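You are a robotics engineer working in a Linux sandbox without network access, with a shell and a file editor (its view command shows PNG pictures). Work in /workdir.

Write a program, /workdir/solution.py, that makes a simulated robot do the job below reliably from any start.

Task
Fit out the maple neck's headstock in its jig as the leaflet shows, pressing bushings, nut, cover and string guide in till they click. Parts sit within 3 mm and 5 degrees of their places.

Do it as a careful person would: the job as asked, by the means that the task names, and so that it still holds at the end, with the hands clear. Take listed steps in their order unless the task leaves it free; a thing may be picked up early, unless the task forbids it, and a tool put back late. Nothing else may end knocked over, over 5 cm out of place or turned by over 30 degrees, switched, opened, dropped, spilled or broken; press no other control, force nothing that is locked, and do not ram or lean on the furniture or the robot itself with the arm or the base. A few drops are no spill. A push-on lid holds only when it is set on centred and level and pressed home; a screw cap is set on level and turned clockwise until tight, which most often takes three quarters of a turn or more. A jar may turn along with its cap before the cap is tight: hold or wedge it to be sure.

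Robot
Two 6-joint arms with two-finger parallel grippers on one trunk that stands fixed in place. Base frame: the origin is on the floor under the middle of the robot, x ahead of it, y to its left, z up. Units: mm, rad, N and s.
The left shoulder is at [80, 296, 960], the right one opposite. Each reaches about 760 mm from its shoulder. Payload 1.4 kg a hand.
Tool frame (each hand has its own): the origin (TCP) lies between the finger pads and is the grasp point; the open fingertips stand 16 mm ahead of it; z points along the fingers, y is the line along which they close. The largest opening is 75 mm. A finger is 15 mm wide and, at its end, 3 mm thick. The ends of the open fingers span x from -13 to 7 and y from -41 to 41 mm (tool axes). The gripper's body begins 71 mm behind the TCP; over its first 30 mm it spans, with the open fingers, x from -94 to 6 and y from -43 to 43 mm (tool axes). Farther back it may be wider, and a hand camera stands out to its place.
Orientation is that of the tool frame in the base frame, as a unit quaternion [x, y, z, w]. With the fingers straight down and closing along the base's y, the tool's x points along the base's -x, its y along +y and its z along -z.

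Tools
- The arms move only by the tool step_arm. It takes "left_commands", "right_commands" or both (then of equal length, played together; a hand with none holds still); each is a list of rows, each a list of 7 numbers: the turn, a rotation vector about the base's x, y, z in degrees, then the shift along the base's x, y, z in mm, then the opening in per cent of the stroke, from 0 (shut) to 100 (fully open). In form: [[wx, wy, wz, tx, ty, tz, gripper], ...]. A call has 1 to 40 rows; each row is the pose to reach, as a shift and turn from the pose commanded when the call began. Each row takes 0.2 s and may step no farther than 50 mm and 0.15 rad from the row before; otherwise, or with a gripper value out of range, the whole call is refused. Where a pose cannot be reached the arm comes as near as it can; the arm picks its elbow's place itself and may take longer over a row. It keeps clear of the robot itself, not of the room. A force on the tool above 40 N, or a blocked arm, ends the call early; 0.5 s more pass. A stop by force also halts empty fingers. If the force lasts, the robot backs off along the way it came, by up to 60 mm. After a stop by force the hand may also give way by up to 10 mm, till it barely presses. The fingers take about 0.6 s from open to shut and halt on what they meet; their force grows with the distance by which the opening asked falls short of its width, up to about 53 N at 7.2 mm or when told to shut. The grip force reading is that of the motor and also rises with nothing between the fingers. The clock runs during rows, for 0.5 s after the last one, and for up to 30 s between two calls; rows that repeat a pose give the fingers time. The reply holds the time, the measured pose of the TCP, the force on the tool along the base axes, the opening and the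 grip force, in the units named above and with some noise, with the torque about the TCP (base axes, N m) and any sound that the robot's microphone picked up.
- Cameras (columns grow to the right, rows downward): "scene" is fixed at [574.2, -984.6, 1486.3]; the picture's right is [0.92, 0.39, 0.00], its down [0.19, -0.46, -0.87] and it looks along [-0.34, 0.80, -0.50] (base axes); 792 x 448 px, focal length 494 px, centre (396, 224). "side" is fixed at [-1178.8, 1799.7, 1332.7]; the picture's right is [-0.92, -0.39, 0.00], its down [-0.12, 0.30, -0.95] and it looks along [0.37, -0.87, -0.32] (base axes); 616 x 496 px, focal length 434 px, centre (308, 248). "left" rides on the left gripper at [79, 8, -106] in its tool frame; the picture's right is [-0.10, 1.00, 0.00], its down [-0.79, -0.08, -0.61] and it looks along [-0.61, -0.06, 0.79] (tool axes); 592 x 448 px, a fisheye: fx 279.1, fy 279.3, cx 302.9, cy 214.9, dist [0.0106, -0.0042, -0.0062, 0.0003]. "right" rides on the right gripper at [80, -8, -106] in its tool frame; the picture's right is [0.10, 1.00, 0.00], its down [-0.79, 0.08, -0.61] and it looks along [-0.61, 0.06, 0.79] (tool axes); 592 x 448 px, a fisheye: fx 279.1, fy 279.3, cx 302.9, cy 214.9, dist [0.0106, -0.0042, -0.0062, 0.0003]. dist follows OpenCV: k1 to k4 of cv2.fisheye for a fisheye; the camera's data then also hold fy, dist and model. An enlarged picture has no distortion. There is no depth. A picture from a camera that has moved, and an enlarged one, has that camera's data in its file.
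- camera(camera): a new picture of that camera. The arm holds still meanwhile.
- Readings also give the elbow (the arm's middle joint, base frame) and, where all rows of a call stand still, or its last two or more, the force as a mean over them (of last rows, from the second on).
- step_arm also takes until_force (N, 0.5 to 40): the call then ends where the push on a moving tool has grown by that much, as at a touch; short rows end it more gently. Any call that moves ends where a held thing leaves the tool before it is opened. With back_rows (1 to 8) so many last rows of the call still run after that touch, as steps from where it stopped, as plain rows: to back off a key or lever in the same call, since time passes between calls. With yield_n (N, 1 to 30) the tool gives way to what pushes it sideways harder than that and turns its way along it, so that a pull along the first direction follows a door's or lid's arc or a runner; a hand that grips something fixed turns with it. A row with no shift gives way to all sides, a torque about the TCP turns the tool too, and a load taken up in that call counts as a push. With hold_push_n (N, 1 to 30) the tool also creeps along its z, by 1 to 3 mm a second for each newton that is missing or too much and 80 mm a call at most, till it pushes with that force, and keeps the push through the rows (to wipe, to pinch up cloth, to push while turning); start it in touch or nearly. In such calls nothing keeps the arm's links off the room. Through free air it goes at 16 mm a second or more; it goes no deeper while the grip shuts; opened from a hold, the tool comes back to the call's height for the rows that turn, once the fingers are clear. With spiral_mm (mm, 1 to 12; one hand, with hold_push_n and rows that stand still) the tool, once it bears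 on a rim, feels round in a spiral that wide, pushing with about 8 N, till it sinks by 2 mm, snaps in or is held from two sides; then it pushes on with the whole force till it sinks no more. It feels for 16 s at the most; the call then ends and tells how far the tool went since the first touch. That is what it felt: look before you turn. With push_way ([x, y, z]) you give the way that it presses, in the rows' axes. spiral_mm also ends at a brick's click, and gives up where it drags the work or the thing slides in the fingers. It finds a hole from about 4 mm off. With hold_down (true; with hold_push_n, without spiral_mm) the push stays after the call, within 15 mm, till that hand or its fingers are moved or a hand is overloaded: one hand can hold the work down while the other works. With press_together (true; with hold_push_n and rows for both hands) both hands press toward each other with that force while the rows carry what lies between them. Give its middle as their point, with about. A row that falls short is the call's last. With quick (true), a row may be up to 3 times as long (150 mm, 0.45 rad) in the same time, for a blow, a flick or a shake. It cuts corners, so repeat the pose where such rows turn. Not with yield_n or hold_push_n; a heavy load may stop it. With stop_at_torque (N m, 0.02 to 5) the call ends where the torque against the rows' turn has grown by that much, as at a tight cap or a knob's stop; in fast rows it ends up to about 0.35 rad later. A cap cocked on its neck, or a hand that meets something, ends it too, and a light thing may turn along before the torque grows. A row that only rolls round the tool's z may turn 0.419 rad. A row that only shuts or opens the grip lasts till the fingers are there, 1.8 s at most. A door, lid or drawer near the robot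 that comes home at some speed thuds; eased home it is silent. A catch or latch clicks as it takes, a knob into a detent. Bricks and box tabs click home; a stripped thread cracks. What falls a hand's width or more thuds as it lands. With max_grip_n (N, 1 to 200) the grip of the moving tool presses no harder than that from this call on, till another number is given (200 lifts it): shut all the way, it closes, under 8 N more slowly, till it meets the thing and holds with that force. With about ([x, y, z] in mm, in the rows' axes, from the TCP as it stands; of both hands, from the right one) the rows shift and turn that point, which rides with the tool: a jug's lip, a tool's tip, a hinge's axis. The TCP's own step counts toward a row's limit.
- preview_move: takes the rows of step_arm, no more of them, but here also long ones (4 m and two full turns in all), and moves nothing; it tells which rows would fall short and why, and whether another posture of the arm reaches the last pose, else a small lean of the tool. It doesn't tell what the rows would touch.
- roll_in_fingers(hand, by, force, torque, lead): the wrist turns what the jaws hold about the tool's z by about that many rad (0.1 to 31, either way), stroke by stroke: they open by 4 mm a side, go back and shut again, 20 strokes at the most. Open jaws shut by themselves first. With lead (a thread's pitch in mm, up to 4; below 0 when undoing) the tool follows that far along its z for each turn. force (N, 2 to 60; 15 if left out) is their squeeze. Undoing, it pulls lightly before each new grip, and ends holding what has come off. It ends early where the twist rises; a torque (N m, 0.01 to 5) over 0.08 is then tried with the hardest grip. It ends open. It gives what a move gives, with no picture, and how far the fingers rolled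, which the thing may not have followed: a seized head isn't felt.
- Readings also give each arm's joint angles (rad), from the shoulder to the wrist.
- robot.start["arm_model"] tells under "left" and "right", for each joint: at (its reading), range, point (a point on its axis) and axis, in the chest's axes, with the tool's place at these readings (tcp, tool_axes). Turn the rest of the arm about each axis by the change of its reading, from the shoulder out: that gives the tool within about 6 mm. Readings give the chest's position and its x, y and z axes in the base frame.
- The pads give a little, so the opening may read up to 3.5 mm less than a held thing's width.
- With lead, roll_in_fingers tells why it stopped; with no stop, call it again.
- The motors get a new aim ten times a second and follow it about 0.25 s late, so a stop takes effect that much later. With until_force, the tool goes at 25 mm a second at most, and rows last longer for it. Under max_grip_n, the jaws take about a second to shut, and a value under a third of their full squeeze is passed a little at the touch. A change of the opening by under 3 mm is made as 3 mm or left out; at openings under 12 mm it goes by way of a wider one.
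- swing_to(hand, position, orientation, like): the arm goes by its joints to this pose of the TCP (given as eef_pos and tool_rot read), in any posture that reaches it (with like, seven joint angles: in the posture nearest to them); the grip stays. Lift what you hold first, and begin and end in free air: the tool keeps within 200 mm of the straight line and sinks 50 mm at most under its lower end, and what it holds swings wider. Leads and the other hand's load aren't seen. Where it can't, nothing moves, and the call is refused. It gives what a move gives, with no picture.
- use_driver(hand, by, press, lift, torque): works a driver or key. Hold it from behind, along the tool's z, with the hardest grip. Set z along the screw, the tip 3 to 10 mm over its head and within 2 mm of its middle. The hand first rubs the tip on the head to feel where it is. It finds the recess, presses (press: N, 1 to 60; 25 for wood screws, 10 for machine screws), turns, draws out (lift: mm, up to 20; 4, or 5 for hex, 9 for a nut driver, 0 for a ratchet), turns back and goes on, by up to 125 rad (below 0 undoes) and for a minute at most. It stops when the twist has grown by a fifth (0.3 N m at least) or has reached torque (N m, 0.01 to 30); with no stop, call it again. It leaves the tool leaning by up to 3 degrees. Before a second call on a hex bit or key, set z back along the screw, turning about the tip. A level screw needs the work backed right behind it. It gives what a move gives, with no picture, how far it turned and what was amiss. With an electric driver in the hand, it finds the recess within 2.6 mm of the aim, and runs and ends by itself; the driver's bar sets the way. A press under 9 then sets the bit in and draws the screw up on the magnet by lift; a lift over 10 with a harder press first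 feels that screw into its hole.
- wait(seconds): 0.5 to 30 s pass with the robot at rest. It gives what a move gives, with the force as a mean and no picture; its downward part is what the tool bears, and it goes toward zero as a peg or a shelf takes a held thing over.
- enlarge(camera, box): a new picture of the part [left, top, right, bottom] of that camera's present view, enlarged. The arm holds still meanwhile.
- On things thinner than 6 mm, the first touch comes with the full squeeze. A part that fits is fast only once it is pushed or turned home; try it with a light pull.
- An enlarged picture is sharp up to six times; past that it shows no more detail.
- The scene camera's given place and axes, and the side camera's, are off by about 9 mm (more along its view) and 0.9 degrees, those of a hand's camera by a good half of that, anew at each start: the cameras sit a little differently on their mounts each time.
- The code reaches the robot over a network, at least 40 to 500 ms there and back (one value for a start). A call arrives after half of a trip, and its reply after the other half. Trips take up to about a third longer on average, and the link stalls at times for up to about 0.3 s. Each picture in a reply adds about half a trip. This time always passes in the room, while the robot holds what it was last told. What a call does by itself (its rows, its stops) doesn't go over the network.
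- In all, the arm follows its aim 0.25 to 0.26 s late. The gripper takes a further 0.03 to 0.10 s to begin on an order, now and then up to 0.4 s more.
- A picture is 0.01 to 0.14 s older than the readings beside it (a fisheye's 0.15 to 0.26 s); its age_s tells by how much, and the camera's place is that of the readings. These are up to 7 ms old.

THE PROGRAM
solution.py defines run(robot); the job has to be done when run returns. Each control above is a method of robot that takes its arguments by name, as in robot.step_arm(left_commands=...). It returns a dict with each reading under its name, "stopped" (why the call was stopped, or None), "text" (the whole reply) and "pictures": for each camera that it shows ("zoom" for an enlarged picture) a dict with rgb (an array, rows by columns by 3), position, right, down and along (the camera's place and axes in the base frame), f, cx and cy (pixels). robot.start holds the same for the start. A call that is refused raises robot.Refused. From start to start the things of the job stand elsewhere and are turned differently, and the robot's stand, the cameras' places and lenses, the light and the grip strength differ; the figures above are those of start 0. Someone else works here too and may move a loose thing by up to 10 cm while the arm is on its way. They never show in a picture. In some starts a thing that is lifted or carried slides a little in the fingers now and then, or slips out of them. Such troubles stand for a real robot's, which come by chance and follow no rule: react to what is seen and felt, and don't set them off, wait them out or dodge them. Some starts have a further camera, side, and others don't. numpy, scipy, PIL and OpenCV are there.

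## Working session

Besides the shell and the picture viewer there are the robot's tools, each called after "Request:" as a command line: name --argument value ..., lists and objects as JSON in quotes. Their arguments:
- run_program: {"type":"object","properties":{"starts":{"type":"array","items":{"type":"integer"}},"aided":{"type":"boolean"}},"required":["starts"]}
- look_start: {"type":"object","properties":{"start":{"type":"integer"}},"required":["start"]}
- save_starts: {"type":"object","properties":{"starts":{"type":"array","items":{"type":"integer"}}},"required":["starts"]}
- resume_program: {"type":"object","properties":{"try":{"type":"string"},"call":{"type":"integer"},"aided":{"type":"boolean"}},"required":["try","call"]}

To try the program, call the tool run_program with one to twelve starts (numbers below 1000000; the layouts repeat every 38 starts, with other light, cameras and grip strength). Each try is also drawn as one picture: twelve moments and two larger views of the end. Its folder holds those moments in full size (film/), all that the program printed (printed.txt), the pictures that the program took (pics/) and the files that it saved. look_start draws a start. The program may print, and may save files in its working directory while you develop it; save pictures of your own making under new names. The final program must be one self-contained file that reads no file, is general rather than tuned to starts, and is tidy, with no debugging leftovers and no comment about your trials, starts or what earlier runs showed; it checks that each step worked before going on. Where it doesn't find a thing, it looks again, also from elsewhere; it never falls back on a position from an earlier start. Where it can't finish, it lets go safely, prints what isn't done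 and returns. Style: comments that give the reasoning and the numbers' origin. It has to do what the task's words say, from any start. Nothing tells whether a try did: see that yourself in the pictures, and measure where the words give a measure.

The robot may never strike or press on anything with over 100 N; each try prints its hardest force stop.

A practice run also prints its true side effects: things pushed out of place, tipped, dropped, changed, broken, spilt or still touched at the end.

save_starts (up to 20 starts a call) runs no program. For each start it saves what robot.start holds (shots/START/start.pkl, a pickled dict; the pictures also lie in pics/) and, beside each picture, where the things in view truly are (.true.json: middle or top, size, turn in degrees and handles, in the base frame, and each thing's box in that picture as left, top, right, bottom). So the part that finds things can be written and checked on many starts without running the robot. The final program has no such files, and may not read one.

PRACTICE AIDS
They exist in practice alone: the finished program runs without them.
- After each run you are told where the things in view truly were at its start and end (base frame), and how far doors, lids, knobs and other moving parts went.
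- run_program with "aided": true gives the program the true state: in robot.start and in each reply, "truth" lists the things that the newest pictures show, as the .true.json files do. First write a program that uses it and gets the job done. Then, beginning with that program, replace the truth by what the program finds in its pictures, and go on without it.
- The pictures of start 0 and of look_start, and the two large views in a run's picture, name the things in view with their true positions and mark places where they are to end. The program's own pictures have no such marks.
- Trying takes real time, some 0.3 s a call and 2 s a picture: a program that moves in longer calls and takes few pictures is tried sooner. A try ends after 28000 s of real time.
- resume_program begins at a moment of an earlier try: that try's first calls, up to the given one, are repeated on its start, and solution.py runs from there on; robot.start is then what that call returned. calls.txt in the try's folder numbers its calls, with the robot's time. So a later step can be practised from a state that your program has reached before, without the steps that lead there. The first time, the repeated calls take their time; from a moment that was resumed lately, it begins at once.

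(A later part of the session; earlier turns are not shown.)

```bash
cd /workdir && cat dev/src/d_arm.py
```

```text
# --------------------------------------------------------------------------- calibration

class Sighting:
    def __init__(self, names, miss, root):
        self.names, self.miss, self.root, self.slopes = names, miss, root, None

    def rest(self):
        """What the sighting still misses by, in standard deviations."""
        return self.root @ self.miss()


class Calibration:
    """Least squares over everything the hand cameras have seen of the neck, the jig and the fingers.

    The arms read some mm and degrees off, differently at each start. The unknowns are named
    blocks of numbers: each arm's errors and the poses of the things that serve as landmarks.
    """

    def __init__(self):
        self.value, self.prior, self.sightings = {}, {}, []

    def add(self, name, mean, spread):
        self.value[name] = np.array(mean, float)
        self.prior[name] = np.array(mean, float), np.array(spread, float)

    def slopes(self, names, miss):
        base, columns = miss(), []
        for name in names:
            value = self.value[name]
            for k in range(len(value)):
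                value[k] += 1e-4
                columns.append((miss() - base) / 1e-4)
                value[k] -= 1e-4
        return np.array(columns).T

    def observe(self, names, miss, covariance):
        """`miss()` should be zero, within `covariance`, once the blocks `names` are right."""
        self.sightings.append(Sighting(names, miss, np.linalg.inv(np.linalg.cholesky(covariance))))
        for sighting in self.sightings[-8:]:  # older ones' slopes have settled
            sighting.slopes = self.slopes(sighting.names, sighting.rest)
        ends = dict(zip(self.value, np.cumsum([len(v) for v in self.value.values()])))
        index = {name: np.arange(end - len(self.value[name]), end) for name, end in ends.items()}
        mean, spread = (np.concatenate(column) for column in zip(*self.prior.values()))
        for round_ in range(4):
            normal = np.diag(spread ** -2)
            pull = (mean - np.concatenate(list(self.value.values()))) / spread ** 2
            for sighting in self.sightings:
                where, rest = np.concatenate([index[name] for name in sighting.names]), sighting.rest()
                # A sighting that stays far off (a bad fit) loses its say.
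                weight = 1 if round_ == 0 and sighting is self.sightings[-1] else 1 / (1 + (rest @ rest / 25) ** 2)
                normal[np.ix_(where, where)] += weight * sighting.slopes.T @ sighting.slopes
                pull[where] -= weight * sighting.slopes.T @ rest
            step = np.linalg.solve(normal, pull)
            for name in self.value:
                self.value[name] += step[index[name]]
        return norm(self.sightings[-1].rest())


# --------------------------------------------------------------------------- the arms

def hand_at(place, tilt=0.0, yaw=0.0, lean=0.0):
    """A tool pose: fingers down and closing along y, tilted outward, leaning sideways, then turned."""
    return shift(*place) @ spin(z=yaw) @ spin(x=lean) @ spin(y=180 - tilt)


class Arm:
    """One arm with its camera. Poses given to it and read from it are true ones, as calibrated."""

    JOINTS = [0, 1, 3, 4, 5, 6]  # the third of the seven listed joints is a dummy
    # Measured by moving each joint to and fro: a joint stops this far (rad) short of its aim,
    FRICTION = np.array([4.3, 20, 9, 9, 8.3, 7.3]) / 1000
    DROOP = np.array([0, 3.2, 3, 0.4, 0, 0]) / 1000  # and its weight carries it this much farther down.
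    STIFFNESS = np.array([80, 80, 80, 10, 10, 10])  # N m / rad, from pressing on the bench

    def __init__(self, robot, side, calibration):
        self.robot, self.side, self.calibration = robot, side, calibration
        start, model = robot.start, robot.start['arm_model'][side]
        chest = shift(*start['chest position'])
        self.home = np.array(model['at'])[self.JOINTS]
        self.limits = np.array(model['range'])[self.JOINTS]
        self.limits[2, 0] = 0.24  # here the elbow is stretched out
        self.pivots = carry(chest, model['point'])[self.JOINTS]
        self.axes = unit(np.array(model['axis'])[self.JOINTS])
        self.twists = np.zeros((6, 4, 4))  # each joint's motion as a matrix, for Rodrigues' formula
        self.twists[:, :3, :3] = np.cross(np.eye(3), self.axes[:, None])
        self.twists[:, :3, 3] = np.cross(self.pivots, self.axes)
        self.tool_home = chest @ pose(model['tcp'], Rotation.from_matrix(np.transpose(model['tool_axes'])).as_rotvec())
        self.q = self.q_aim = self.home
        self.aim = None  # the pose last commanded, in the robot's own terms; None while unknown
        self.sense = np.zeros(6)  # which way each joint moved last
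        self.opening, self.load, self.force = 75.0, 0.0, np.zeros(3)  # mm, N, N
        self.held = None  # the pose, in the tool's frame, of what the hand holds
        self.clicked = False
        self.partner = None  # the other arm
        self.take(start)
        self.lens = start['pictures'][side]
        axes = Rotation.from_matrix(np.transpose([self.lens[k] for k in ('right', 'down', 'along')]))
        self.mount = inv(self.forward(self.q)[0]) @ pose(self.lens['position'], axes.as_rotvec())
        # The errors: joint zeros, sag for each 100 mm of lever, play, the base's pose, the camera's.
        calibration.add(side, np.r_[[0] * 6, 0, 2, -0.5, 4, 4, 0, -2.8, -0.8, -0.3, 0, -1, -1, [0] * 12] / 1000,
                        np.r_[[0.03] * 6, [0.002] * 6, [0.001] * 6, 4, 4, 10, 0.02, 0.02, 0.005, [5] * 3, [0.015] * 3])

    # ---- the robot's own model

    def forward(self, q):
        """The tool's pose at these joint angles (one set or many), and how it moves with each joint."""
        angle = (q - self.home)[..., None, None]
        links = np.eye(4) + np.sin(angle) * self.twists + (1 - np.cos(angle)) * (self.twists @ self.twists)
        chain = np.stack(list(itertools.accumulate(np.moveaxis(links, -3, 0), np.matmul)), -3)
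        T = chain[..., 5, :, :] @ self.tool_home
        axes = (chain[..., :3, :3] @ self.axes[..., None])[..., 0]
        pivots = (chain[..., :3, :3] @ self.pivots[..., None])[..., 0] + chain[..., :3, 3]
        return T, np.swapaxes(np.concatenate([np.cross(axes, T[..., None, :3, 3] - pivots), axes], -1), -1, -2)

    def inverse(self, T, q=None, within=0.05):
        """Joint angles that come `within` so many mm of the pose(s), starting from `q`; NaN where there are none."""
        if q is None:
            out = T[..., :2, 3] - self.pivots[0, :2]
            bearing = np.arctan2(out[..., 1], out[..., 0])
            roll = wrap(bearing - np.arctan2(-T[..., 0, 1], T[..., 1, 1]), 2 * np.pi)
            side = self.axes[0, 2]  # the left arm's angles count the other way round
            q = np.stack(np.broadcast_arrays(side * bearing, 0.6, 1.4, 0.9, np.pi / 2, side * roll), -1)
        weight = np.repeat([1, 200], 3)
        for _ in range(25):
            now, jacobian = self.forward(q)
            miss, jacobian = gap(now, T) * weight, jacobian * weight[:, None]
            if np.all(norm(miss) < 0.01):
                break
            across = np.swapaxes(jacobian, -1, -2)
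            damping = (1 + 80 * norm(miss))[..., None, None] * np.eye(6)  # keeps it steady where the pose is out of reach
            q = q + np.linalg.solve(across @ jacobian + damping, across @ miss[..., None])[..., 0]
            q = np.clip(q, *(self.limits + (-0.1, 0.1)).T)  # true angles may lie beyond the read ones
        return np.where(norm(miss)[..., None] < within, q, np.nan)

    # ---- the calibrated model

    def slip(self, q, sense):
        """How far the true joint angles lie from the readings `q`."""
        zero, sag, play = self.calibration.value[self.side][:18].reshape(3, 6)
        T, jacobian = self.forward(q)
        middle = T[..., :3, :3] @ (-44, 0, -100)  # of the hand, whose weight bends the arm
        lever = jacobian[..., 4, :] * middle[..., :1] - jacobian[..., 3, :] * middle[..., 1:2] - jacobian[..., 2, :]
        return zero + sag * lever / 100 + play * sense

    def base(self):
        shoulder = shift(*self.pivots[0])
        return shoulder @ nudge(self.calibration.value[self.side][18:24]) @ inv(shoulder)

    def camera_mount(self):
        return self.mount @ nudge(self.calibration.value[self.side][24:])

    def state(self):
        """The joint readings, and toward which side the motors pull."""
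        # No weight loads the base joint, so it stays on the side of its play that it last moved to.
        return self.q, np.r_[self.sense[0], np.tanh((self.q_aim - self.q) / 0.003)[1:]]

    def tool(self, state=None):
        q, sense = state or self.state()
        return self.base() @ self.forward(q + self.slip(q, sense))[0]

    def camera(self, state=None):
        return self.tool(state) @ self.camera_mount()

    def angles(self, T, within=0.05):
        """True joint angles for true pose(s); NaN if out of reach."""
        return self.inverse(inv(self.base()) @ T, within=within)

    def room(self, T):
        """How far (rad) the joints would stay from their stops at the pose(s); below 0 if out of reach."""
        q = np.nan_to_num(self.angles(T), nan=9.0)
        q = q - self.slip(q, 0)
        # Two more things count as stops. With the elbow under 0.5 rad the hand lies several mm off its
        # reading. With the wrist within 175 mm of the arm's base, the camera may meet that base.
        wrist = norm((T @ (0, 0, -115, 1))[..., :2] - self.pivots[0, :2])
        return np.min([*np.moveaxis(np.minimum(q - self.limits[:, 0], self.limits[:, 1] - q), -1, 0),
                       q[..., 2] - 0.5, (wrist - 175) / 100], 0)

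    # ---- moving

    def call(self, control, **arguments):
        try:
            reply = getattr(self.robot, control)(**arguments)
        except self.robot.Refused as refusal:
            raise Failure(f'{control} was refused: {refusal}') from None
        self.clicked |= any(sound in str(reply.get('heard')) for sound in ('snap', 'click'))
        return reply

    def take(self, reply):
        read = pose(reply[self.side + '_eef_pos'], Rotation.from_quat(reply[self.side + '_tool_rot']).as_rotvec())
        coarse = np.array(reply[self.side + '_joint angles'])[self.JOINTS]
        fine = self.inverse(read, coarse)  # the pose is read finer than the angles are
        self.q = coarse if np.isnan(fine[0]) else fine
        self.width = reply[self.side + '_width']

    def swing(self, q):
        """Go to joint readings `q` by the robot's own planner. The commanded pose is known afterward."""
        T = self.forward(q)[0]
        self.take(self.call('swing_to', hand=self.side, position=T[:3, 3].tolist(), like=np.insert(q, 2, 0).tolist(),
                            orientation=Rotation.from_matrix(T[:3, :3]).as_quat().tolist()))
        self.aim, self.q_aim = T, q

    def aims(self, path, force=(0, 0, 0), point=(0, 0, 0)):
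        """The joint aims that make the arm run through true joint angles `path` in spite of its friction.

        On top of that it bears its load, and pushes with `force` (N) at `point` (tool frame).
        """
        path, far = np.array(path), self.q + self.slip(*self.state())
        senses = []
        for q in path:
            back = (q - far) * self.sense < -0.0015
            self.sense = np.where(back | (self.sense == 0), np.sign(q - far), self.sense)
            far = np.where((q - far) * self.sense > 0, q, far)
            senses.append(self.sense)
        T, jacobian = self.forward(path)
        force = np.broadcast_to(force, (len(path), 3))
        self.force, force = force[-1], force + (0, 0, self.load)
        wrench = np.c_[force, np.cross(T[:, :3, :3] @ point, force)]
        bend = (wrench[:, None] @ jacobian)[:, 0] / 1000 / self.STIFFNESS
        return list(path - self.slip(path, np.array(senses)) + self.FRICTION * senses - self.DROOP + bend)

    def through(self, poses):
        """True joint angles for a list of poses, or for the nearest ones where these are just out of reach."""
        path = self.angles(np.array(poses), within=15)
        if np.isnan(path).any():
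            raise Failure(f'the {self.side} arm cannot reach {poses[-1][:3, 3].round()}')
        return list(path)

    def line(self, start, goal, step):
        return self.through(between(start, goal, step))

    def way_to(self, goal, height):
        """True joint angles that rise to `height`, cross over and come down to the goal."""
        here = self.tool()
        above = [raised(T, max(0, height - T[2, 3])) for T in (here, goal)]
        up, down = self.line(here, above[0], 15), self.line(above[1], goal, 15)
        over = self.through(above[1:])[0]
        across = np.linspace(up[-1], over - (0.015, 0, 0, 0, 0, 0), 60)  # the base always comes from one side
        way = gap(*(self.forward(q)[0] for q in (across[:-1], across[1:])))
        count = int(max(norm(way[:, :3]).sum() / 35, norm(way[:, 3:]).sum() / 0.12)) + 2
        across = np.linspace(across[0], across[-1], count)
        T, jacobian = self.forward(across)
        # Joints that move evenly let the hand sink midway. The shoulder makes up for it.
        across[:, 1] += (np.linspace(T[0, 2, 3], T[-1, 2, 3], count) - T[:, 2, 3]) / jacobian[:, 2, 1]
        return [*up, *across, across[-1], over, *down]  # the corners come twice, as the arm would cut them

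    def rows(self, aims):
        """Rows for step_arm that command these joint aims, and the poses they stand for."""
        poses = self.forward(np.array(aims))[0]
        way = gap(self.aim, poses)
        opening = np.full(len(way), np.clip(self.opening / 0.75, 0, 100))
        return np.c_[np.degrees(way[:, 3:]), way[:, :3], opening].tolist(), poses

    def run(self, aims):
        run_arms({self: aims})

    def move(self, goal, step=20.0):
        aims = self.aims(self.line(self.tool(), goal, step))
        self.run(aims + aims[-1:] * 3)

    def travel(self, goal, height):
        aims = self.aims(self.way_to(goal, height))
        self.run(aims + aims[-1:] * 3)

    def land(self, goal, point, within, rise=6.0):
        """Come down on a pose till `point` (tool frame) stops about `within` mm (level, upright) of its place.

        The joints stick and slip, so small corrections don't work: each landing is off by about
        1 mm at random, and the remedy is another landing. The hand rocks by 2 degrees on the
        way, so that every joint moves and takes up its play.
        """
        place, bias = carry(goal, point), np.zeros(3)
        rocks = np.array([shift(*place + (0, 0, rise)) @ pose(turn=turn) @ shift(*-place) @ goal
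                          for turn in itertools.product((-0.03, 0, 0.03), repeat=3)])
        travel = np.nan_to_num(self.angles(goal) - self.angles(rocks))
        rock = rocks[np.minimum(travel[:, 0], np.abs(travel).min(1)).argmax()]  # the base comes from its usual side
        for count in range(1, 15):
            above = shift(*bias) @ rock
            aims = self.aims(self.line(self.tool(), above, 12) + self.through([above])
                             + self.line(above, shift(*bias) @ goal, 4))
            self.run(aims + aims[-1:])
            miss = place - carry(self.tool(), point)
            print('   land', count, miss, bias) if count == 14 else None  # DEV
            if np.all((norm(miss[:2]), abs(miss[2])) < np.multiply(within, 0.9 + 0.1 * count)):
                print('   land', count, miss, bias)  # DEV
                return
            bias = np.clip(bias + miss / min(count + 0.5, 4), -3.5, 3.5)
        raise Failure(f'the {self.side} hand is kept from its place')

    def push(self, goal, force, point, rows=4):
        """Move toward a pose while the force (N) at `point` (tool frame) changes to `force`, and keep it."""
        forces = np.linspace(self.force, force, rows + 1)[1:]
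        aims = self.aims(self.through(between(self.tool(), goal, count=rows)), forces, point)
        self.run(aims + aims[-1:])

    def ease(self):
        """Take the push off, without moving."""
        self.force = np.zeros(3)
        self.run(list(np.linspace(self.q_aim, self.q, 3)[1:]))

    def grip(self, opening):
        self.opening = opening
        self.run([self.q_aim])

    # ---- looking

    def look(self, points=None):
        """A picture: the camera's whole view, or the part that holds `points`, enlarged."""
        T = self.camera()
        if points is None:
            picture = self.call('camera', camera=self.side)['pictures'][self.side]
        else:
            pixels = to_pixels(self.lens, carry(inv(T), points))
            size = self.lens['rgb'].shape[1::-1]
            half = np.clip(np.ptp(pixels, axis=0).max() / 2, 40, 170)
            middle = np.clip((pixels.min(0) + pixels.max(0)) / 2, half, np.array(size) - half)
            box = np.r_[middle - half, middle + half].tolist()
            picture = self.call('enlarge', camera=self.side, box=box)['pictures']['zoom']
        view = View(picture, T)
        view.arm, view.state, view.tool, view.width = self, self.state(), self.tool(), self.width
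        return view

    def mount_miss(self, seen):
        return six_of(self.camera_mount() @ seen)

    def sight_fingers(self):
        """Learn where the camera sits from the fingertips, which must stand against a light ground."""
        shape = fingers(round(self.width, 1))
        view = self.look(carry(self.tool(), [(0, side * (self.width / 2 + 12), 0) for side in (-1, 1)]))
        view.T = self.camera_mount()
        fit = Fit(shape, [view], np.eye(4), (3, 3, 3, 0.02, 0.02, 0.02), 3.0)
        if fit.support > 0.6:
            covariance = np.linalg.inv(fit.info + np.eye(6) * 1e-3) + np.diag([0.1] * 3 + [0.005] * 3) ** 2
            self.calibration.observe([self.side], functools.partial(self.mount_miss, inv(view.T) @ fit.T), covariance)
        return fit


def run_arms(plans):
    """Command each arm's joint aims (lists of one length), one to a row."""
    plans = {arm: np.array([arm.q_aim, *aims]) for arm, aims in plans.items()}
    ways = np.array([gap(*(arm.forward(q)[0] for q in (aims[:-1], aims[1:]))) for arm, aims in plans.items()])
    turns = np.array([np.abs(np.diff(aims, axis=0)).max(1) for aims in plans.values()])
    # A row may step 50 mm and 0.15 rad.
    counts = np.max([norm(ways[..., :3]) / 45, norm(ways[..., 3:]) / 0.135, turns / 0.25], (0, 1)).astype(int) + 1
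    plans = {arm: np.vstack([np.linspace(a, b, count + 1)[1:] for a, b, count in zip(aims, aims[1:], counts)])
             for arm, aims in plans.items()}
    for first in range(0, counts.sum(), 40):
        commands = {}
        for arm, aims in plans.items():
            commands[arm.side + '_commands'], poses = arm.rows(aims[first:first + 40])
            arm.next_aim = poses[-1], aims[first:first + 40][-1]
        reply = arm.call('step_arm', **commands)
        for arm in plans:
            arm.take(reply)
            arm.aim, arm.q_aim = arm.next_aim
        if reply['stopped'] or 'out of reach' in reply['text']:
            for arm in arm, arm.partner:  # a stop changes the commanded poses of both
                arm.take(reply)
                arm.swing(arm.aims([arm.q + arm.slip(*arm.state())])[0])
            raise Stopped(f"a move was stopped: {reply['stopped'] or 'out of reach'}")


def hide_fingers(view, margin=1.5):
    view.cover(fingers(round(view.width, 1)), view.tool, margin)
    view.cover(PALM, view.tool)
    return view
```

```bash
cd /workdir && cat dev/src/e_world.py dev/src/f_job.py
```

```text
# --------------------------------------------------------------------------- things and their grips

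TILTS, YAWS = np.arange(-50, 51, 5), np.arange(0, 360, 15)  # the grips that are considered, in degrees
ANY_WAY, EITHER_WAY, ONE_WAY = range(24), (0, 12), (0,)  # as indices into YAWS
DOWN = np.array([0.0, 0.0, -1.0])


def around(point, radius):
    """The corners of an octahedron, to tell a camera which space to take in."""
    return np.asarray(point) + radius * np.vstack([np.eye(3), -np.eye(3)])


def turned(T, point, angles):
    """T turned about the vertical through `point`, by each of the angles (degrees)."""
    return [shift(*point) @ spin(z=angle) @ shift(*-np.asarray(point)) @ T for angle in angles]


def pinch(height, tips, tilt, yaw, lean=0.0):
    """The tool's pose that pinches the z axis at `height`, with the fingers' lowest edge at `tips`."""
    sine, cosine = np.sin(np.radians(tilt)), np.cos(np.radians(tilt))
    end, back, front = FINGER[0][:3]
    x = (back + front) / 2 + 4 * sine  # a tilted pad holds a flat thing near its lower corner
    z = end - (height - tips - max((front - x) * sine, (back - x) * sine)) / cosine
    return hand_at((0, 0, height), tilt, yaw, lean) @ shift(-x, 0, -z)


@functools.lru_cache(16)
def hand_points(opening):
    """Points on the hand in the tool's frame: fingers, palm, wrist motor and camera."""
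    sections = np.array(FINGER)
    points = [*itertools.product((-94, -45, 8), (-48, 0, 48), [-60]), *itertools.product([-130], (-45, 45), [-180]),
              *around((86, 0, -115), 20)]
    for z in (14.3, 7, -2, -12.4, -28, -46.7, -72):
        x0, x1, y0, y1 = (np.interp(-z, -sections[:, 0], column) for column in sections.T[1:])
        points += [(x, side * (opening / 2 + y), z) for x in np.linspace(x0, x1, 4) for y in (y0 - 4, y1) for side in (-1, 1)]
    return np.array(points)


@dataclasses.dataclass(eq=False)
class Kind:
    """A kind of loose part. Heights are in the part's own frame."""

    name: str
    shape: Shape
    tone: tuple  # its colour and
    size: int  # its breadth, for spotting it from afar
    width: float  # It is pinched where it is this wide,
    height: float  # at this height,
    tips: float  # with the fingers reaching down to here,
    grips: tuple  # and closing at one of these yaws.
    entry: float  # how far it goes into its hole
    over: float  # how far above its seat it first meets something: the hole's rim or the post's tip
    feet: list  # It enters with one of these points of its lower edge first,
    inside: float  # aimed this far inside the hole,
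    tip: float  # tipped by so many degrees,
    sunk: float  # and has entered once it is this far down.
    press: float = None  # the opening of the fingers whose tips can press it home; None if it sits loose
    round: bool = False

    def __post_init__(self):
        self.opening, self.top = self.width + 10, self.shape.points[:, 2].max()
        self.radius = norm(self.shape.points - (0, 0, self.height / 2)).max()
        self.grasps = np.array([[pinch(self.height, self.tips, tilt, yaw) for yaw in YAWS] for tilt in TILTS])
        self.barred = np.where(np.isin(range(len(YAWS)), self.grips), 0, np.inf)
        self.turns = ANY_WAY if self.round else ONE_WAY

    def ways(self, foot):
        """The level directions in which `foot` lies from the middle, and in which it slides to the hole's wall."""
        low = unit(np.array(foot) if self.round else np.sign(foot))
        return low, -low if self.over > self.entry else low  # a bore's wall lies outside its post

    def tipped(self, foot, inside, depth, tip):
        """The part's pose over its seat with `foot` so far inside the rim and below it, tipped by `tip` degrees."""
        low, way = self.ways(foot)
        place = foot - inside * way + (depth - self.over) * DOWN
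        return shift(*place) @ spin(*tip * np.cross(low, DOWN)) @ shift(*-np.array(foot))


HEADS = Kind('machine head', HEAD, GOLD, 31, width=5.8, height=30, tips=22.5, grips=ANY_WAY, entry=5, over=5,
             feet=oblong(0, 0, 0, 21.6, 17.6), inside=3.5, tip=8, sunk=3.0)
BUSHINGS = Kind('bushing', BUSHING, GOLD, 31, width=14.2, height=8.5, tips=4.8, grips=ANY_WAY, entry=6.1, over=19.1,
                feet=ring(0, 0, 0, 3.2, 6), inside=1.8, tip=12, sunk=4.0, press=8.5, round=True)
NUTS = Kind('nut', NUT, WHITE, 21, width=6, height=8.5, tips=6, grips=EITHER_WAY, entry=4.8, over=4.8,
            feet=[(0, 3, 0)], inside=2, tip=5, sunk=2.0, press=0)
COVERS = Kind('truss rod cover', COVER, BLACK, 45, width=30, height=9.2, tips=6.8, grips=EITHER_WAY, entry=7.2, over=7.2,
              feet=oblong(0, 0, 0, 8, 16), inside=3, tip=12, sunk=3.2, press=0)
GUIDES = Kind('string guide', GUIDE, STEEL, 21, width=12, height=15.5, tips=11, grips=ANY_WAY, entry=7.3, over=7.3,
              feet=ring(0, 0, 0, 2, 6), inside=1.6, tip=15, sunk=3.2, press=0, round=True)


class Thing:
    """A shape at pose T. A part also has a kind, and has no pose while it is lost or in a hand."""

    def __init__(self, shape, T=None, kind=None):
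        self.shape, self.T, self.kind = shape, T, kind
        self.seat = None  # once it is fitted: its pose in the frame of the jig or the neck


class Landmark(Thing):
    """A thing that lies level on the bench and whose pose is part of the calibration."""

    def __init__(self, calibration, shape, T):
        self.calibration, self.shape, self.name = calibration, shape, len(calibration.value)
        self.anchor = shift(T[0, 3], T[1, 3], BENCH) @ spin(z=yaw_of(T))
        calibration.add(self.name, np.zeros(6), (100, 100, 0.4, 0.0005, 0.001, 0.3))

    @property
    def T(self):
        return self.anchor @ nudge(self.calibration.value[self.name])

    def sighted(self, view, fit):
        """Feed a fit to the calibration. Gives how far off it stays, in standard deviations."""
        seen = inv(view.T) @ fit.T
        # What the arm's model leaves out: about 0.3 mm and 1.5 mrad at the fingertips.
        tips = inv(fit.T) @ view.tool
        spread = np.array([six_of(tips @ nudge(row) @ inv(tips)) for row in np.diag([0.3] * 3 + [0.0015] * 3)])
        covariance = np.linalg.inv(fit.info + np.diag([1e-4] * 3 + [1] * 3)) + spread.T @ spread
        return self.calibration.observe([view.arm.side, self.name],
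                                        functools.partial(self.miss, view.arm, view.state, seen), covariance)

    def miss(self, arm, state, seen):
        return six_of(inv(arm.camera(state) @ seen) @ self.T)


class Bench:
    """What is known to be where."""

    def __init__(self):
        self.neck = self.jig = self.rack = None
        self.parts = [Thing(kind.shape, kind=kind) for kind in [HEADS] * 6 + [BUSHINGS] * 6 + [NUTS, COVERS, GUIDES]]

    def all_of(self, kind):
        return [part for part in self.parts if part.kind is kind]

    def things(self, skip=None):
        return [thing for thing in [self.neck, self.jig, self.rack, *self.parts]
                if thing is not None and thing is not skip and thing.T is not None]

    @staticmethod
    def beside(points, T, body):
        """How far the points lie outside the footprint of a body at pose T (below 0: inside)."""
        ways = ring(0, 0, 0, 1, 16) @ spin(z=yaw_of(T))[:3, :3].T
        return (points @ ways.T - (carry(T, body) @ ways.T).max(0)).max(-1)

    def ground(self, place):
        """The height of the broad surface at a place: bench, rack, jig or neck."""
        return max([BENCH] + [carry(thing.T, body)[:, 2].max() for thing in self.things() if thing not in self.parts
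                              for body in thing.shape.bulk  # neither the rack's pins nor the leaflet bear anything
                              if 10 < np.ptp(body[:, 0]) < 100 and self.beside(place, thing.T, body) < 0])

    def clearance(self, points, skip=None):
        """How clear the points are of everything: 1 stands for 6 mm beside a thing or 3 mm above it."""
        clear = (points[..., 2] - BENCH) / 3
        middle = points.reshape(-1, 3).mean(0)
        for thing in self.things(skip):
            for body in thing.shape.bulk:
                if self.beside(middle, thing.T, body) < 300:
                    above = (points[..., 2] - carry(thing.T, body)[:, 2].max()) / 3
                    low = above < 1
                    clear[low] = np.minimum(clear[low], np.maximum(above[low], self.beside(points[low], thing.T, body) / 6))
        return clear

    def mask(self, view, skip=None):
        """Rule out what the hand and the known parts (but one) hide in a view."""
        hide_fingers(view)
        for part in self.parts:
            if part is not skip and part.T is not None and norm(part.T[:3, 3] - view.T[:3, 3]) < 700:
                view.cover(part.shape, part.T, 1.0, self.ground(part.T[:3, 3]))
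        return view

    def free_spots(self):
        """Places on the bare bench, between its front edge and the jig, where a part can be set down."""
        spots = carry(self.jig.T, list(itertools.product(range(-215, -80, 25), range(-130, 400, 25), [0])))
        room = np.min([self.beside(spots, thing.T, body) for thing in self.things() for body in thing.shape.bulk], 0)
        return spots[room > min(50, room.max() - 5)]


def locate(shape, view, T, point, reach, swing, heights=(0,)):
    """Find a flat landmark near pose T: within `reach` mm at `point`, and `swing` degrees."""
    guesses = []
    for height in heights:
        poses = turned(raised(T, height), point, np.linspace(-swing, swing, 2 * int(swing / 1.5) + 1))
        guesses.append(search(shape, view, poses, reach, 1.5 if reach > 30 else 1.0))
    fits = [Fit(shape, [view], guess, (10, 10, 10, 0.06, 0.06, 0.06), 3.5 if len(heights) > 1 else 2.0, frame=shift(*point))
            for guess, _ in sorted(guesses, key=lambda guess: -guess[1])[:2]]
    return max(fits, key=lambda fit: fit.support)


def recognise(kind, view, poses, reach, floor):
    """The fit of a part that stands within `reach` mm of one of the poses, as high up as they do."""
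    guess, _ = search(kind.shape, view, poses, reach, 0.6, floor)
    level, eye = carry(guess, kind.shape.points)[:, 2].min(), view.T[:3, 3]
    roll = 0.001 if kind.round else 0.1
    fit = Fit(kind.shape, [view], guess, (3, 3, 1, 0.1, 0.1, roll), 2.0, floor)
    # One picture tells the direction of a part well and its distance badly, so it is slid along
    # the line of sight till it rests on its ground. A slight lean is taken for noise.
    T = fit.T
    leaning = lean_of(T) > 5
    if not leaning:
        middle = shift(z=kind.height / 2)
        T = shift(*(T @ middle)[:3, 3]) @ spin(z=yaw_of(T)) @ inv(middle)
    ray = T[:3, 3] - eye
    T = shift(*ray * (level - carry(T, kind.shape.points)[:, 2].min()) / ray[2]) @ T
    lean = 0.05 if leaning else 0.003
    return Fit(kind.shape, [view], T, (2, 2, 0.1, lean, lean, roll), 1.0, floor, frame=shift(*T[:3, 3]))


def vantage(arm, point, back, tilt=5, yaw=0):
    """A pose in reach, as near as can be to the one asked, that shows the point clear of the fingers."""
    grid = np.array(list(itertools.product(range(-20, 55, 5), range(-90, 91, 10), (-40, 0, 50, 100))))
    aside = shift(0.325 * (106 + back) - 79, 0, -back)  # the point lies 18 degrees off the fingers' direction
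    inward = unit((arm.pivots[0] - point) * (1, 1, 0))
    poses = np.array([hand_at(point + short * inward, *angles) @ aside for *angles, short in grid])
    cost = np.where(arm.room(poses) > 0.15, np.abs(grid - (tilt, yaw, 0)) @ (1, 0.3, 1), np.inf)
    if np.isinf(cost.min()):
        raise Failure(f'the {arm.side} arm cannot look at {np.round(point)}')
    return poses[cost.argmin()]


# --------------------------------------------------------------------------- choosing grips

CRUISE = BENCH + 72  # the tallest things in the way are the posts in the jig, 56 mm high


def awkwardness(bench, arm, part, tools, height):
    """How near each tool pose is to the arm's stops and to things other than the part; inf if it won't do."""
    room = np.minimum(arm.room(tools), arm.room(raised(tools, max(0, CRUISE - height) + 10)))
    clear = np.zeros(room.shape)
    if room.max() > 0.04:
        reached = tools[room > 0.04]
        points = hand_points(part.kind.opening) @ np.swapaxes(reached[:, :3, :3], 1, 2) + reached[:, None, :3, 3]
        clear[room > 0.04] = bench.clearance(points, part).min(1)
    return np.where(clear > 0.15, 3 * np.maximum(0, 1 - room / 0.25) ** 2 + 3 * np.maximum(0, 1 - clear) ** 2, np.inf)


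def grip_costs(bench, arm, part, T):
    """For each of the kind's grips, how bad it is with the part at T."""
    tools = T @ part.kind.grasps
    tilt = np.degrees(np.arcsin(-tools[..., 2, 0]))  # a level camera judges distance badly
    lean = np.degrees(np.arcsin(tools[..., 2, 1]))
    facing = np.cross(tools[..., :3, 1], (0, 0, 1))[..., :2] @ unit(T[:2, 3] - arm.pivots[0, :2])  # 1: straight out
    cost = awkwardness(bench, arm, part, tools, T[2, 3]) + ((tilt - 5) / 40) ** 2 + (lean / 25) ** 2 + 0.15 * (1 - facing)
    return np.where(tools[..., 2, 2] < -0.5, cost, np.inf)


def entry_costs(bench, arm, part, seat, grasps):
    """For each of the kind's feet and each grasp, how awkward the tipped entry is."""
    kind = part.kind
    return np.array([awkwardness(bench, arm, part, seat @ kind.tipped(foot, kind.inside, 0, kind.tip) @ grasps, seat[2, 3])
                     for foot in kind.feet])


def seat_costs(bench, arm, part, seat):
    """For each of the kind's grips, how bad it is for bringing the part into its seat."""
    kind = part.kind
    upright = grip_costs(bench, arm, part, raised(seat, 3 + max(0, kind.entry - kind.tips)))
    return upright + 0.5 * entry_costs(bench, arm, part, seat, kind.grasps).min(0) + kind.barred


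def match(take, put, turns):
    """The cheapest grip that serves at both ends of a move: its cost, the part's turn, its index."""
    total = take + np.array([np.roll(put, -turn, 1) for turn in turns])
    turn, *index = np.unravel_index(total.argmin(), total.shape)
    return total.min(), turns[turn], tuple(index)


def next_move(bench, arms, part, seat, end):
    """The next move that takes a part toward its seat: cost, arm, grasp, goal, and whether that is the seat.

    Only the first arm reaches the seats, at the costs `end`. A part that it can't bring there in one go is first
    set down on the bench, by either arm, where and how it suits.
    """
    kind, first = part.kind, arms[0]
    take = {arm: grip_costs(bench, arm, part, part.T) + kind.barred for arm in arms}
    cost, turn, index = match(take[first], end, kind.turns)
    moves = [(cost, first, kind.grasps[index], seat @ spin(z=YAWS[turn]), True)]
    detour = 1.2  # the cost of handling it twice
    if cost > detour + end.min() and kind is not GUIDES:  # the guide doesn't stand on its pin
        spots = bench.free_spots()
        for arm in (arm for arm in arms if take[arm].min() < np.inf):
            reach = np.max([np.abs(norm(spots[:, :2] - a.pivots[0, :2]) - 380) for a in (first, arm)], 0)
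            for spot in spots[np.argsort(reach + 0.1 * norm(spots - part.T[:3, 3]))[:6:3]]:
                there = {a: grip_costs(bench, a, part, shift(*spot)) for a in {first, arm}}
                for turn in ANY_WAY:
                    onward = match(np.roll(there[first], -turn, 1) + kind.barred, end, kind.turns)[0]
                    cost, _, index = match(take[arm], there[arm], [turn])
                    moves.append((cost + onward + detour, arm, kind.grasps[index], shift(*spot) @ spin(z=YAWS[turn]), False))
    return min(moves, key=lambda move: move[0])

# --------------------------------------------------------------------------- finding things

class Eyes:
    """Calibrates the arms and keeps the picture of the bench up to date."""

    # Views (tilt, yaw, distance) that differ enough to tell an arm's errors apart.
    ROUND = ((25, -40, 90), (0, 50, 80), (30, 0, 70), (15, 80, 80), (10, -80, 80))

    def __init__(self, robot):
        self.calibration, self.bench = Calibration(), Bench()
        self.arms = self.right, self.left = [Arm(robot, side, self.calibration) for side in ('right', 'left')]
        self.right.partner, self.left.partner = self.left, self.right
        self.busy = []  # the arms that are out over the bench

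    @staticmethod
    def rest_pose(arm):
        return hand_at((300, np.sign(arm.pivots[0, 1]) * 400, 950))

    def park(self, keep=None):
        for arm in self.busy:
            if arm is not keep:
                arm.travel(self.rest_pose(arm), CRUISE + 18)
        self.busy = [keep] if keep else []

    def go(self, arm, goal, hang=18.0):
        """Take the hand to a pose, over everything on the bench; `hang` mm hang below its TCP."""
        self.park(arm)
        arm.travel(goal, CRUISE + hang)

    def find(self, arm, shape, guess, point, reach, swing):
        """Make a landmark of the shape, whose `point` is within about `reach` mm of where `guess` puts it."""
        for aside in ((0, 0), (0, 90), (-60, -90), (80, 0), (60, 180), (60, -180)):
            T = shift(*aside) @ guess
            self.go(arm, vantage(arm, carry(T, point), 200, 10))
            view = self.bench.mask(hide_fingers(arm.look(), 8))
            T, _ = search(shape, view, turned(T, carry(T, point), np.arange(-swing, swing + 1, 1.5)), reach, 2.0)
            place = carry(T, point)
            try:
                self.go(arm, vantage(arm, place, 150))
            except Failure:
                continue
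            view = self.bench.mask(hide_fingers(arm.look(around(place, 120)), 8))
            fit = locate(shape, view, T, place, 40, 6, range(-24, 25, 8))
            print('find', s6(fit.T), fit.support, fit.count)  # DEV
            if fit.support > 0.68 and fit.count > 100:
                landmark = Landmark(self.calibration, shape, fit.T)
                landmark.sighted(view, fit)
                return landmark
        raise Failure('a thing that the job needs is not to be found')

    def sight(self, arm, landmark, point, tilt, yaw, back, shape=None, doubt=15):
        """Improve the calibration by one more view of a landmark, which may seem `doubt` mm off."""
        place = carry(landmark.T, point)
        self.go(arm, vantage(arm, place, back, tilt, yaw))
        view = self.bench.mask(hide_fingers(arm.look(around(place, 65 + doubt)), 8))
        fit = locate(shape or landmark.shape, view, landmark.T, place, doubt, 3 if doubt < 30 else 6,
                     (0,) if doubt < 30 else range(-24, 25, 8))
        good = fit.support > 0.68 and fit.count > 60
        off = carry(fit.T, point) - place  # DEV
        chi = landmark.sighted(view, fit) if good else -1
        print('sight', arm.side, point, tilt, yaw, off, '%.2f %d chi %.1f' % (fit.support, fit.count, chi))  # DEV
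        return good and chi < 10

    def study_neck(self, arm, places):
        """Sight the neck from all round, at these places along it. False if it has gone from its place."""
        missed = 0
        for view, y in zip(itertools.cycle(self.ROUND), places):
            seen = self.sight(arm, self.bench.neck, (0, y, HEADSTOCK if y < NUT_END else FRETBOARD), *view)
            missed = 0 if seen else missed + 1
            if missed == 2:
                return False
        return True

    def find_neck(self, guess, swing):
        for _ in range(3):
            self.bench.neck = self.find(self.right, NECK, guess, (0, 20, HEADSTOCK), 220, swing)
            if self.study_neck(self.right, (20, 20, 80, 100, 20, 260)):
                return
            guess, swing = self.bench.neck.T, 30
        raise Failure('the neck is not made out')

    def calibrate(self):
        bench, right, left = self.bench, self.right, self.left
        for arm in self.arms:
            arm.swing(arm.angles(self.rest_pose(arm)))
        # The headstock lies in front of the right arm, the jig some 200 mm behind it.
        self.find_neck(shift(350, -250, BENCH), 12)
        bench.jig = self.find(right, JIG, shift(*carry(bench.neck.T, (200, 0, 0))), (0, 0, PLATE), 180, 6)
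        for view in ((35, -35, 80), (30, 40, 80), (30, 0, 50), (10, 0, 70)):
            self.sight(right, bench.jig, (0, 0, PLATE), *view)
        self.sight_fingers(right, (-130, 0, 0))
        for _ in range(3):
            if (any(self.sight(left, bench.neck, (0, y, FRETBOARD), 5, 0, 150, doubt=45) for y in (500, 460))
                    and self.study_neck(left, (500, 480, 430, 400, 480, 260))):
                break
            self.find_neck(bench.neck.T, 30)
        else:
            raise Failure("the left camera does not make out the neck")
        self.sight_fingers(left, (-160, 400, 0))
        for view in ((15, 0, 90), (30, -30, 80)):
            self.sight(left, bench.jig, (0, 538, 42), *view, shape=CRADLE)
        bench.rack = Landmark(self.calibration, RACK, bench.jig.T @ RACK_BY_JIG)
        if not any([self.sight(left, bench.rack, (0, y, RACK_TOP), 5, 0, 110, doubt=6) for y in (210, -55)]):
            bench.rack = self.find(left, RACK, bench.rack.T, (0, 80, RACK_TOP), 120, 6)

    def sight_fingers(self, arm, place):
        """Sight the fingertips against the bench, near a place given in the jig's frame."""
        for step in range(5):
            self.go(arm, hand_at(raised(self.bench.jig.T @ shift(*place), 130)[:3, 3] + (-25 * step, 30 * step, 0), 5))
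            fit = arm.sight_fingers()
            print('fingers', s6(fit.T), fit.support)  # DEV
            if fit.support > 0.6:
                return
        raise Failure(f'the {arm.side} camera does not make out its fingers')

    def examine(self, arm, part, poses, reach):
        """Look for the part within `reach` mm of the poses. If it is there, it gets its new pose."""
        kind, place = part.kind, poses[0][:3, 3]
        view = self.bench.mask(arm.look(around(place + (0, 0, kind.height / 2), kind.radius + reach)), part)
        return self.read(view, part, poses, reach)

    def read(self, view, part, poses, reach):
        fit = recognise(part.kind, view, poses, reach, self.bench.ground(poses[0][:3, 3]) + 0.7)
        print('   see', part.kind.name, s6(fit.T), '%.2f %d' % (fit.support, fit.count))  # DEV
        if fit.support > 0.6 and fit.count > 40:
            part.T = fit.T
            return True
        return False

    def lost(self, kind):
        return [part for part in self.bench.all_of(kind) if part.T is None]

    def scan(self, arm, centre, kind, duds):
        """From high up, zoom in on each spot near `centre` that has the kind's colour. `duds` have been tried in vain."""
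        bench = self.bench
        self.go(arm, vantage(arm, centre, 220))
        places = spots(bench.mask(arm.look()), centre + (0, 0, 12), 240, kind.tone, kind.size)
        print('scan', arm.side, centre, len(places))  # DEV
        for place in places[:10]:
            known = any(norm(part.T[:2, 3] - place[:2]) < 22 for part in bench.parts if part.T is not None)
            if self.lost(kind) and not known and sum(norm(dud - place) < 15 for dud in duds) < 2:
                T = shift(*place[:2], bench.ground(place))
                if not self.examine(arm, self.lost(kind)[0], turned(T, place, [0] if kind.round else range(0, 360, 10)), 20):
                    duds.append(place)

    def hunt(self, kind, near):
        """Search the bench for the lost parts of a kind, beginning near a place and in the strip before the jig."""
        strips = [carry(self.bench.jig.T, [(x, y, 0) for y in (-60, 140, 340, 540)]) for x in (-100, -210, 10)]
        duds = []
        for centre in [near, *(centre for strip in strips for centre in strip[np.argsort(norm(strip - near))])]:
            if self.lost(kind):
                self.scan(min(self.arms, key=lambda arm: norm(centre - arm.pivots[0])), np.r_[centre[:2], BENCH], kind, duds)

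    def survey(self):
        """Find all the parts: those of the rack at their places there, the machine heads on the bench."""
        bench, left = self.bench, self.left
        places = [(NUTS, -78, RACK_TOP), (GUIDES, -42, 4), (COVERS, 0, 8)] + [(BUSHINGS, y, RACK_TOP) for _, y in PINS]
        for first in range(0, len(places), 3):
            self.go(left, vantage(left, carry(bench.rack.T, (0, places[first + 1][1], RACK_TOP)), 90))
            for kind, y, z in places[first:first + 3]:
                T = bench.rack.T @ shift(0, y, z)
                self.examine(left, self.lost(kind)[0], turned(T, T[:3, 3], [0] if kind.round else range(-15, 16, 5)), 18)
        self.hunt(HEADS, carry(bench.jig.T, (-100, 40, 0)))
        for kind, y, _ in places[:4]:
            self.hunt(kind, carry(bench.rack.T, (0, y, 0)))
```

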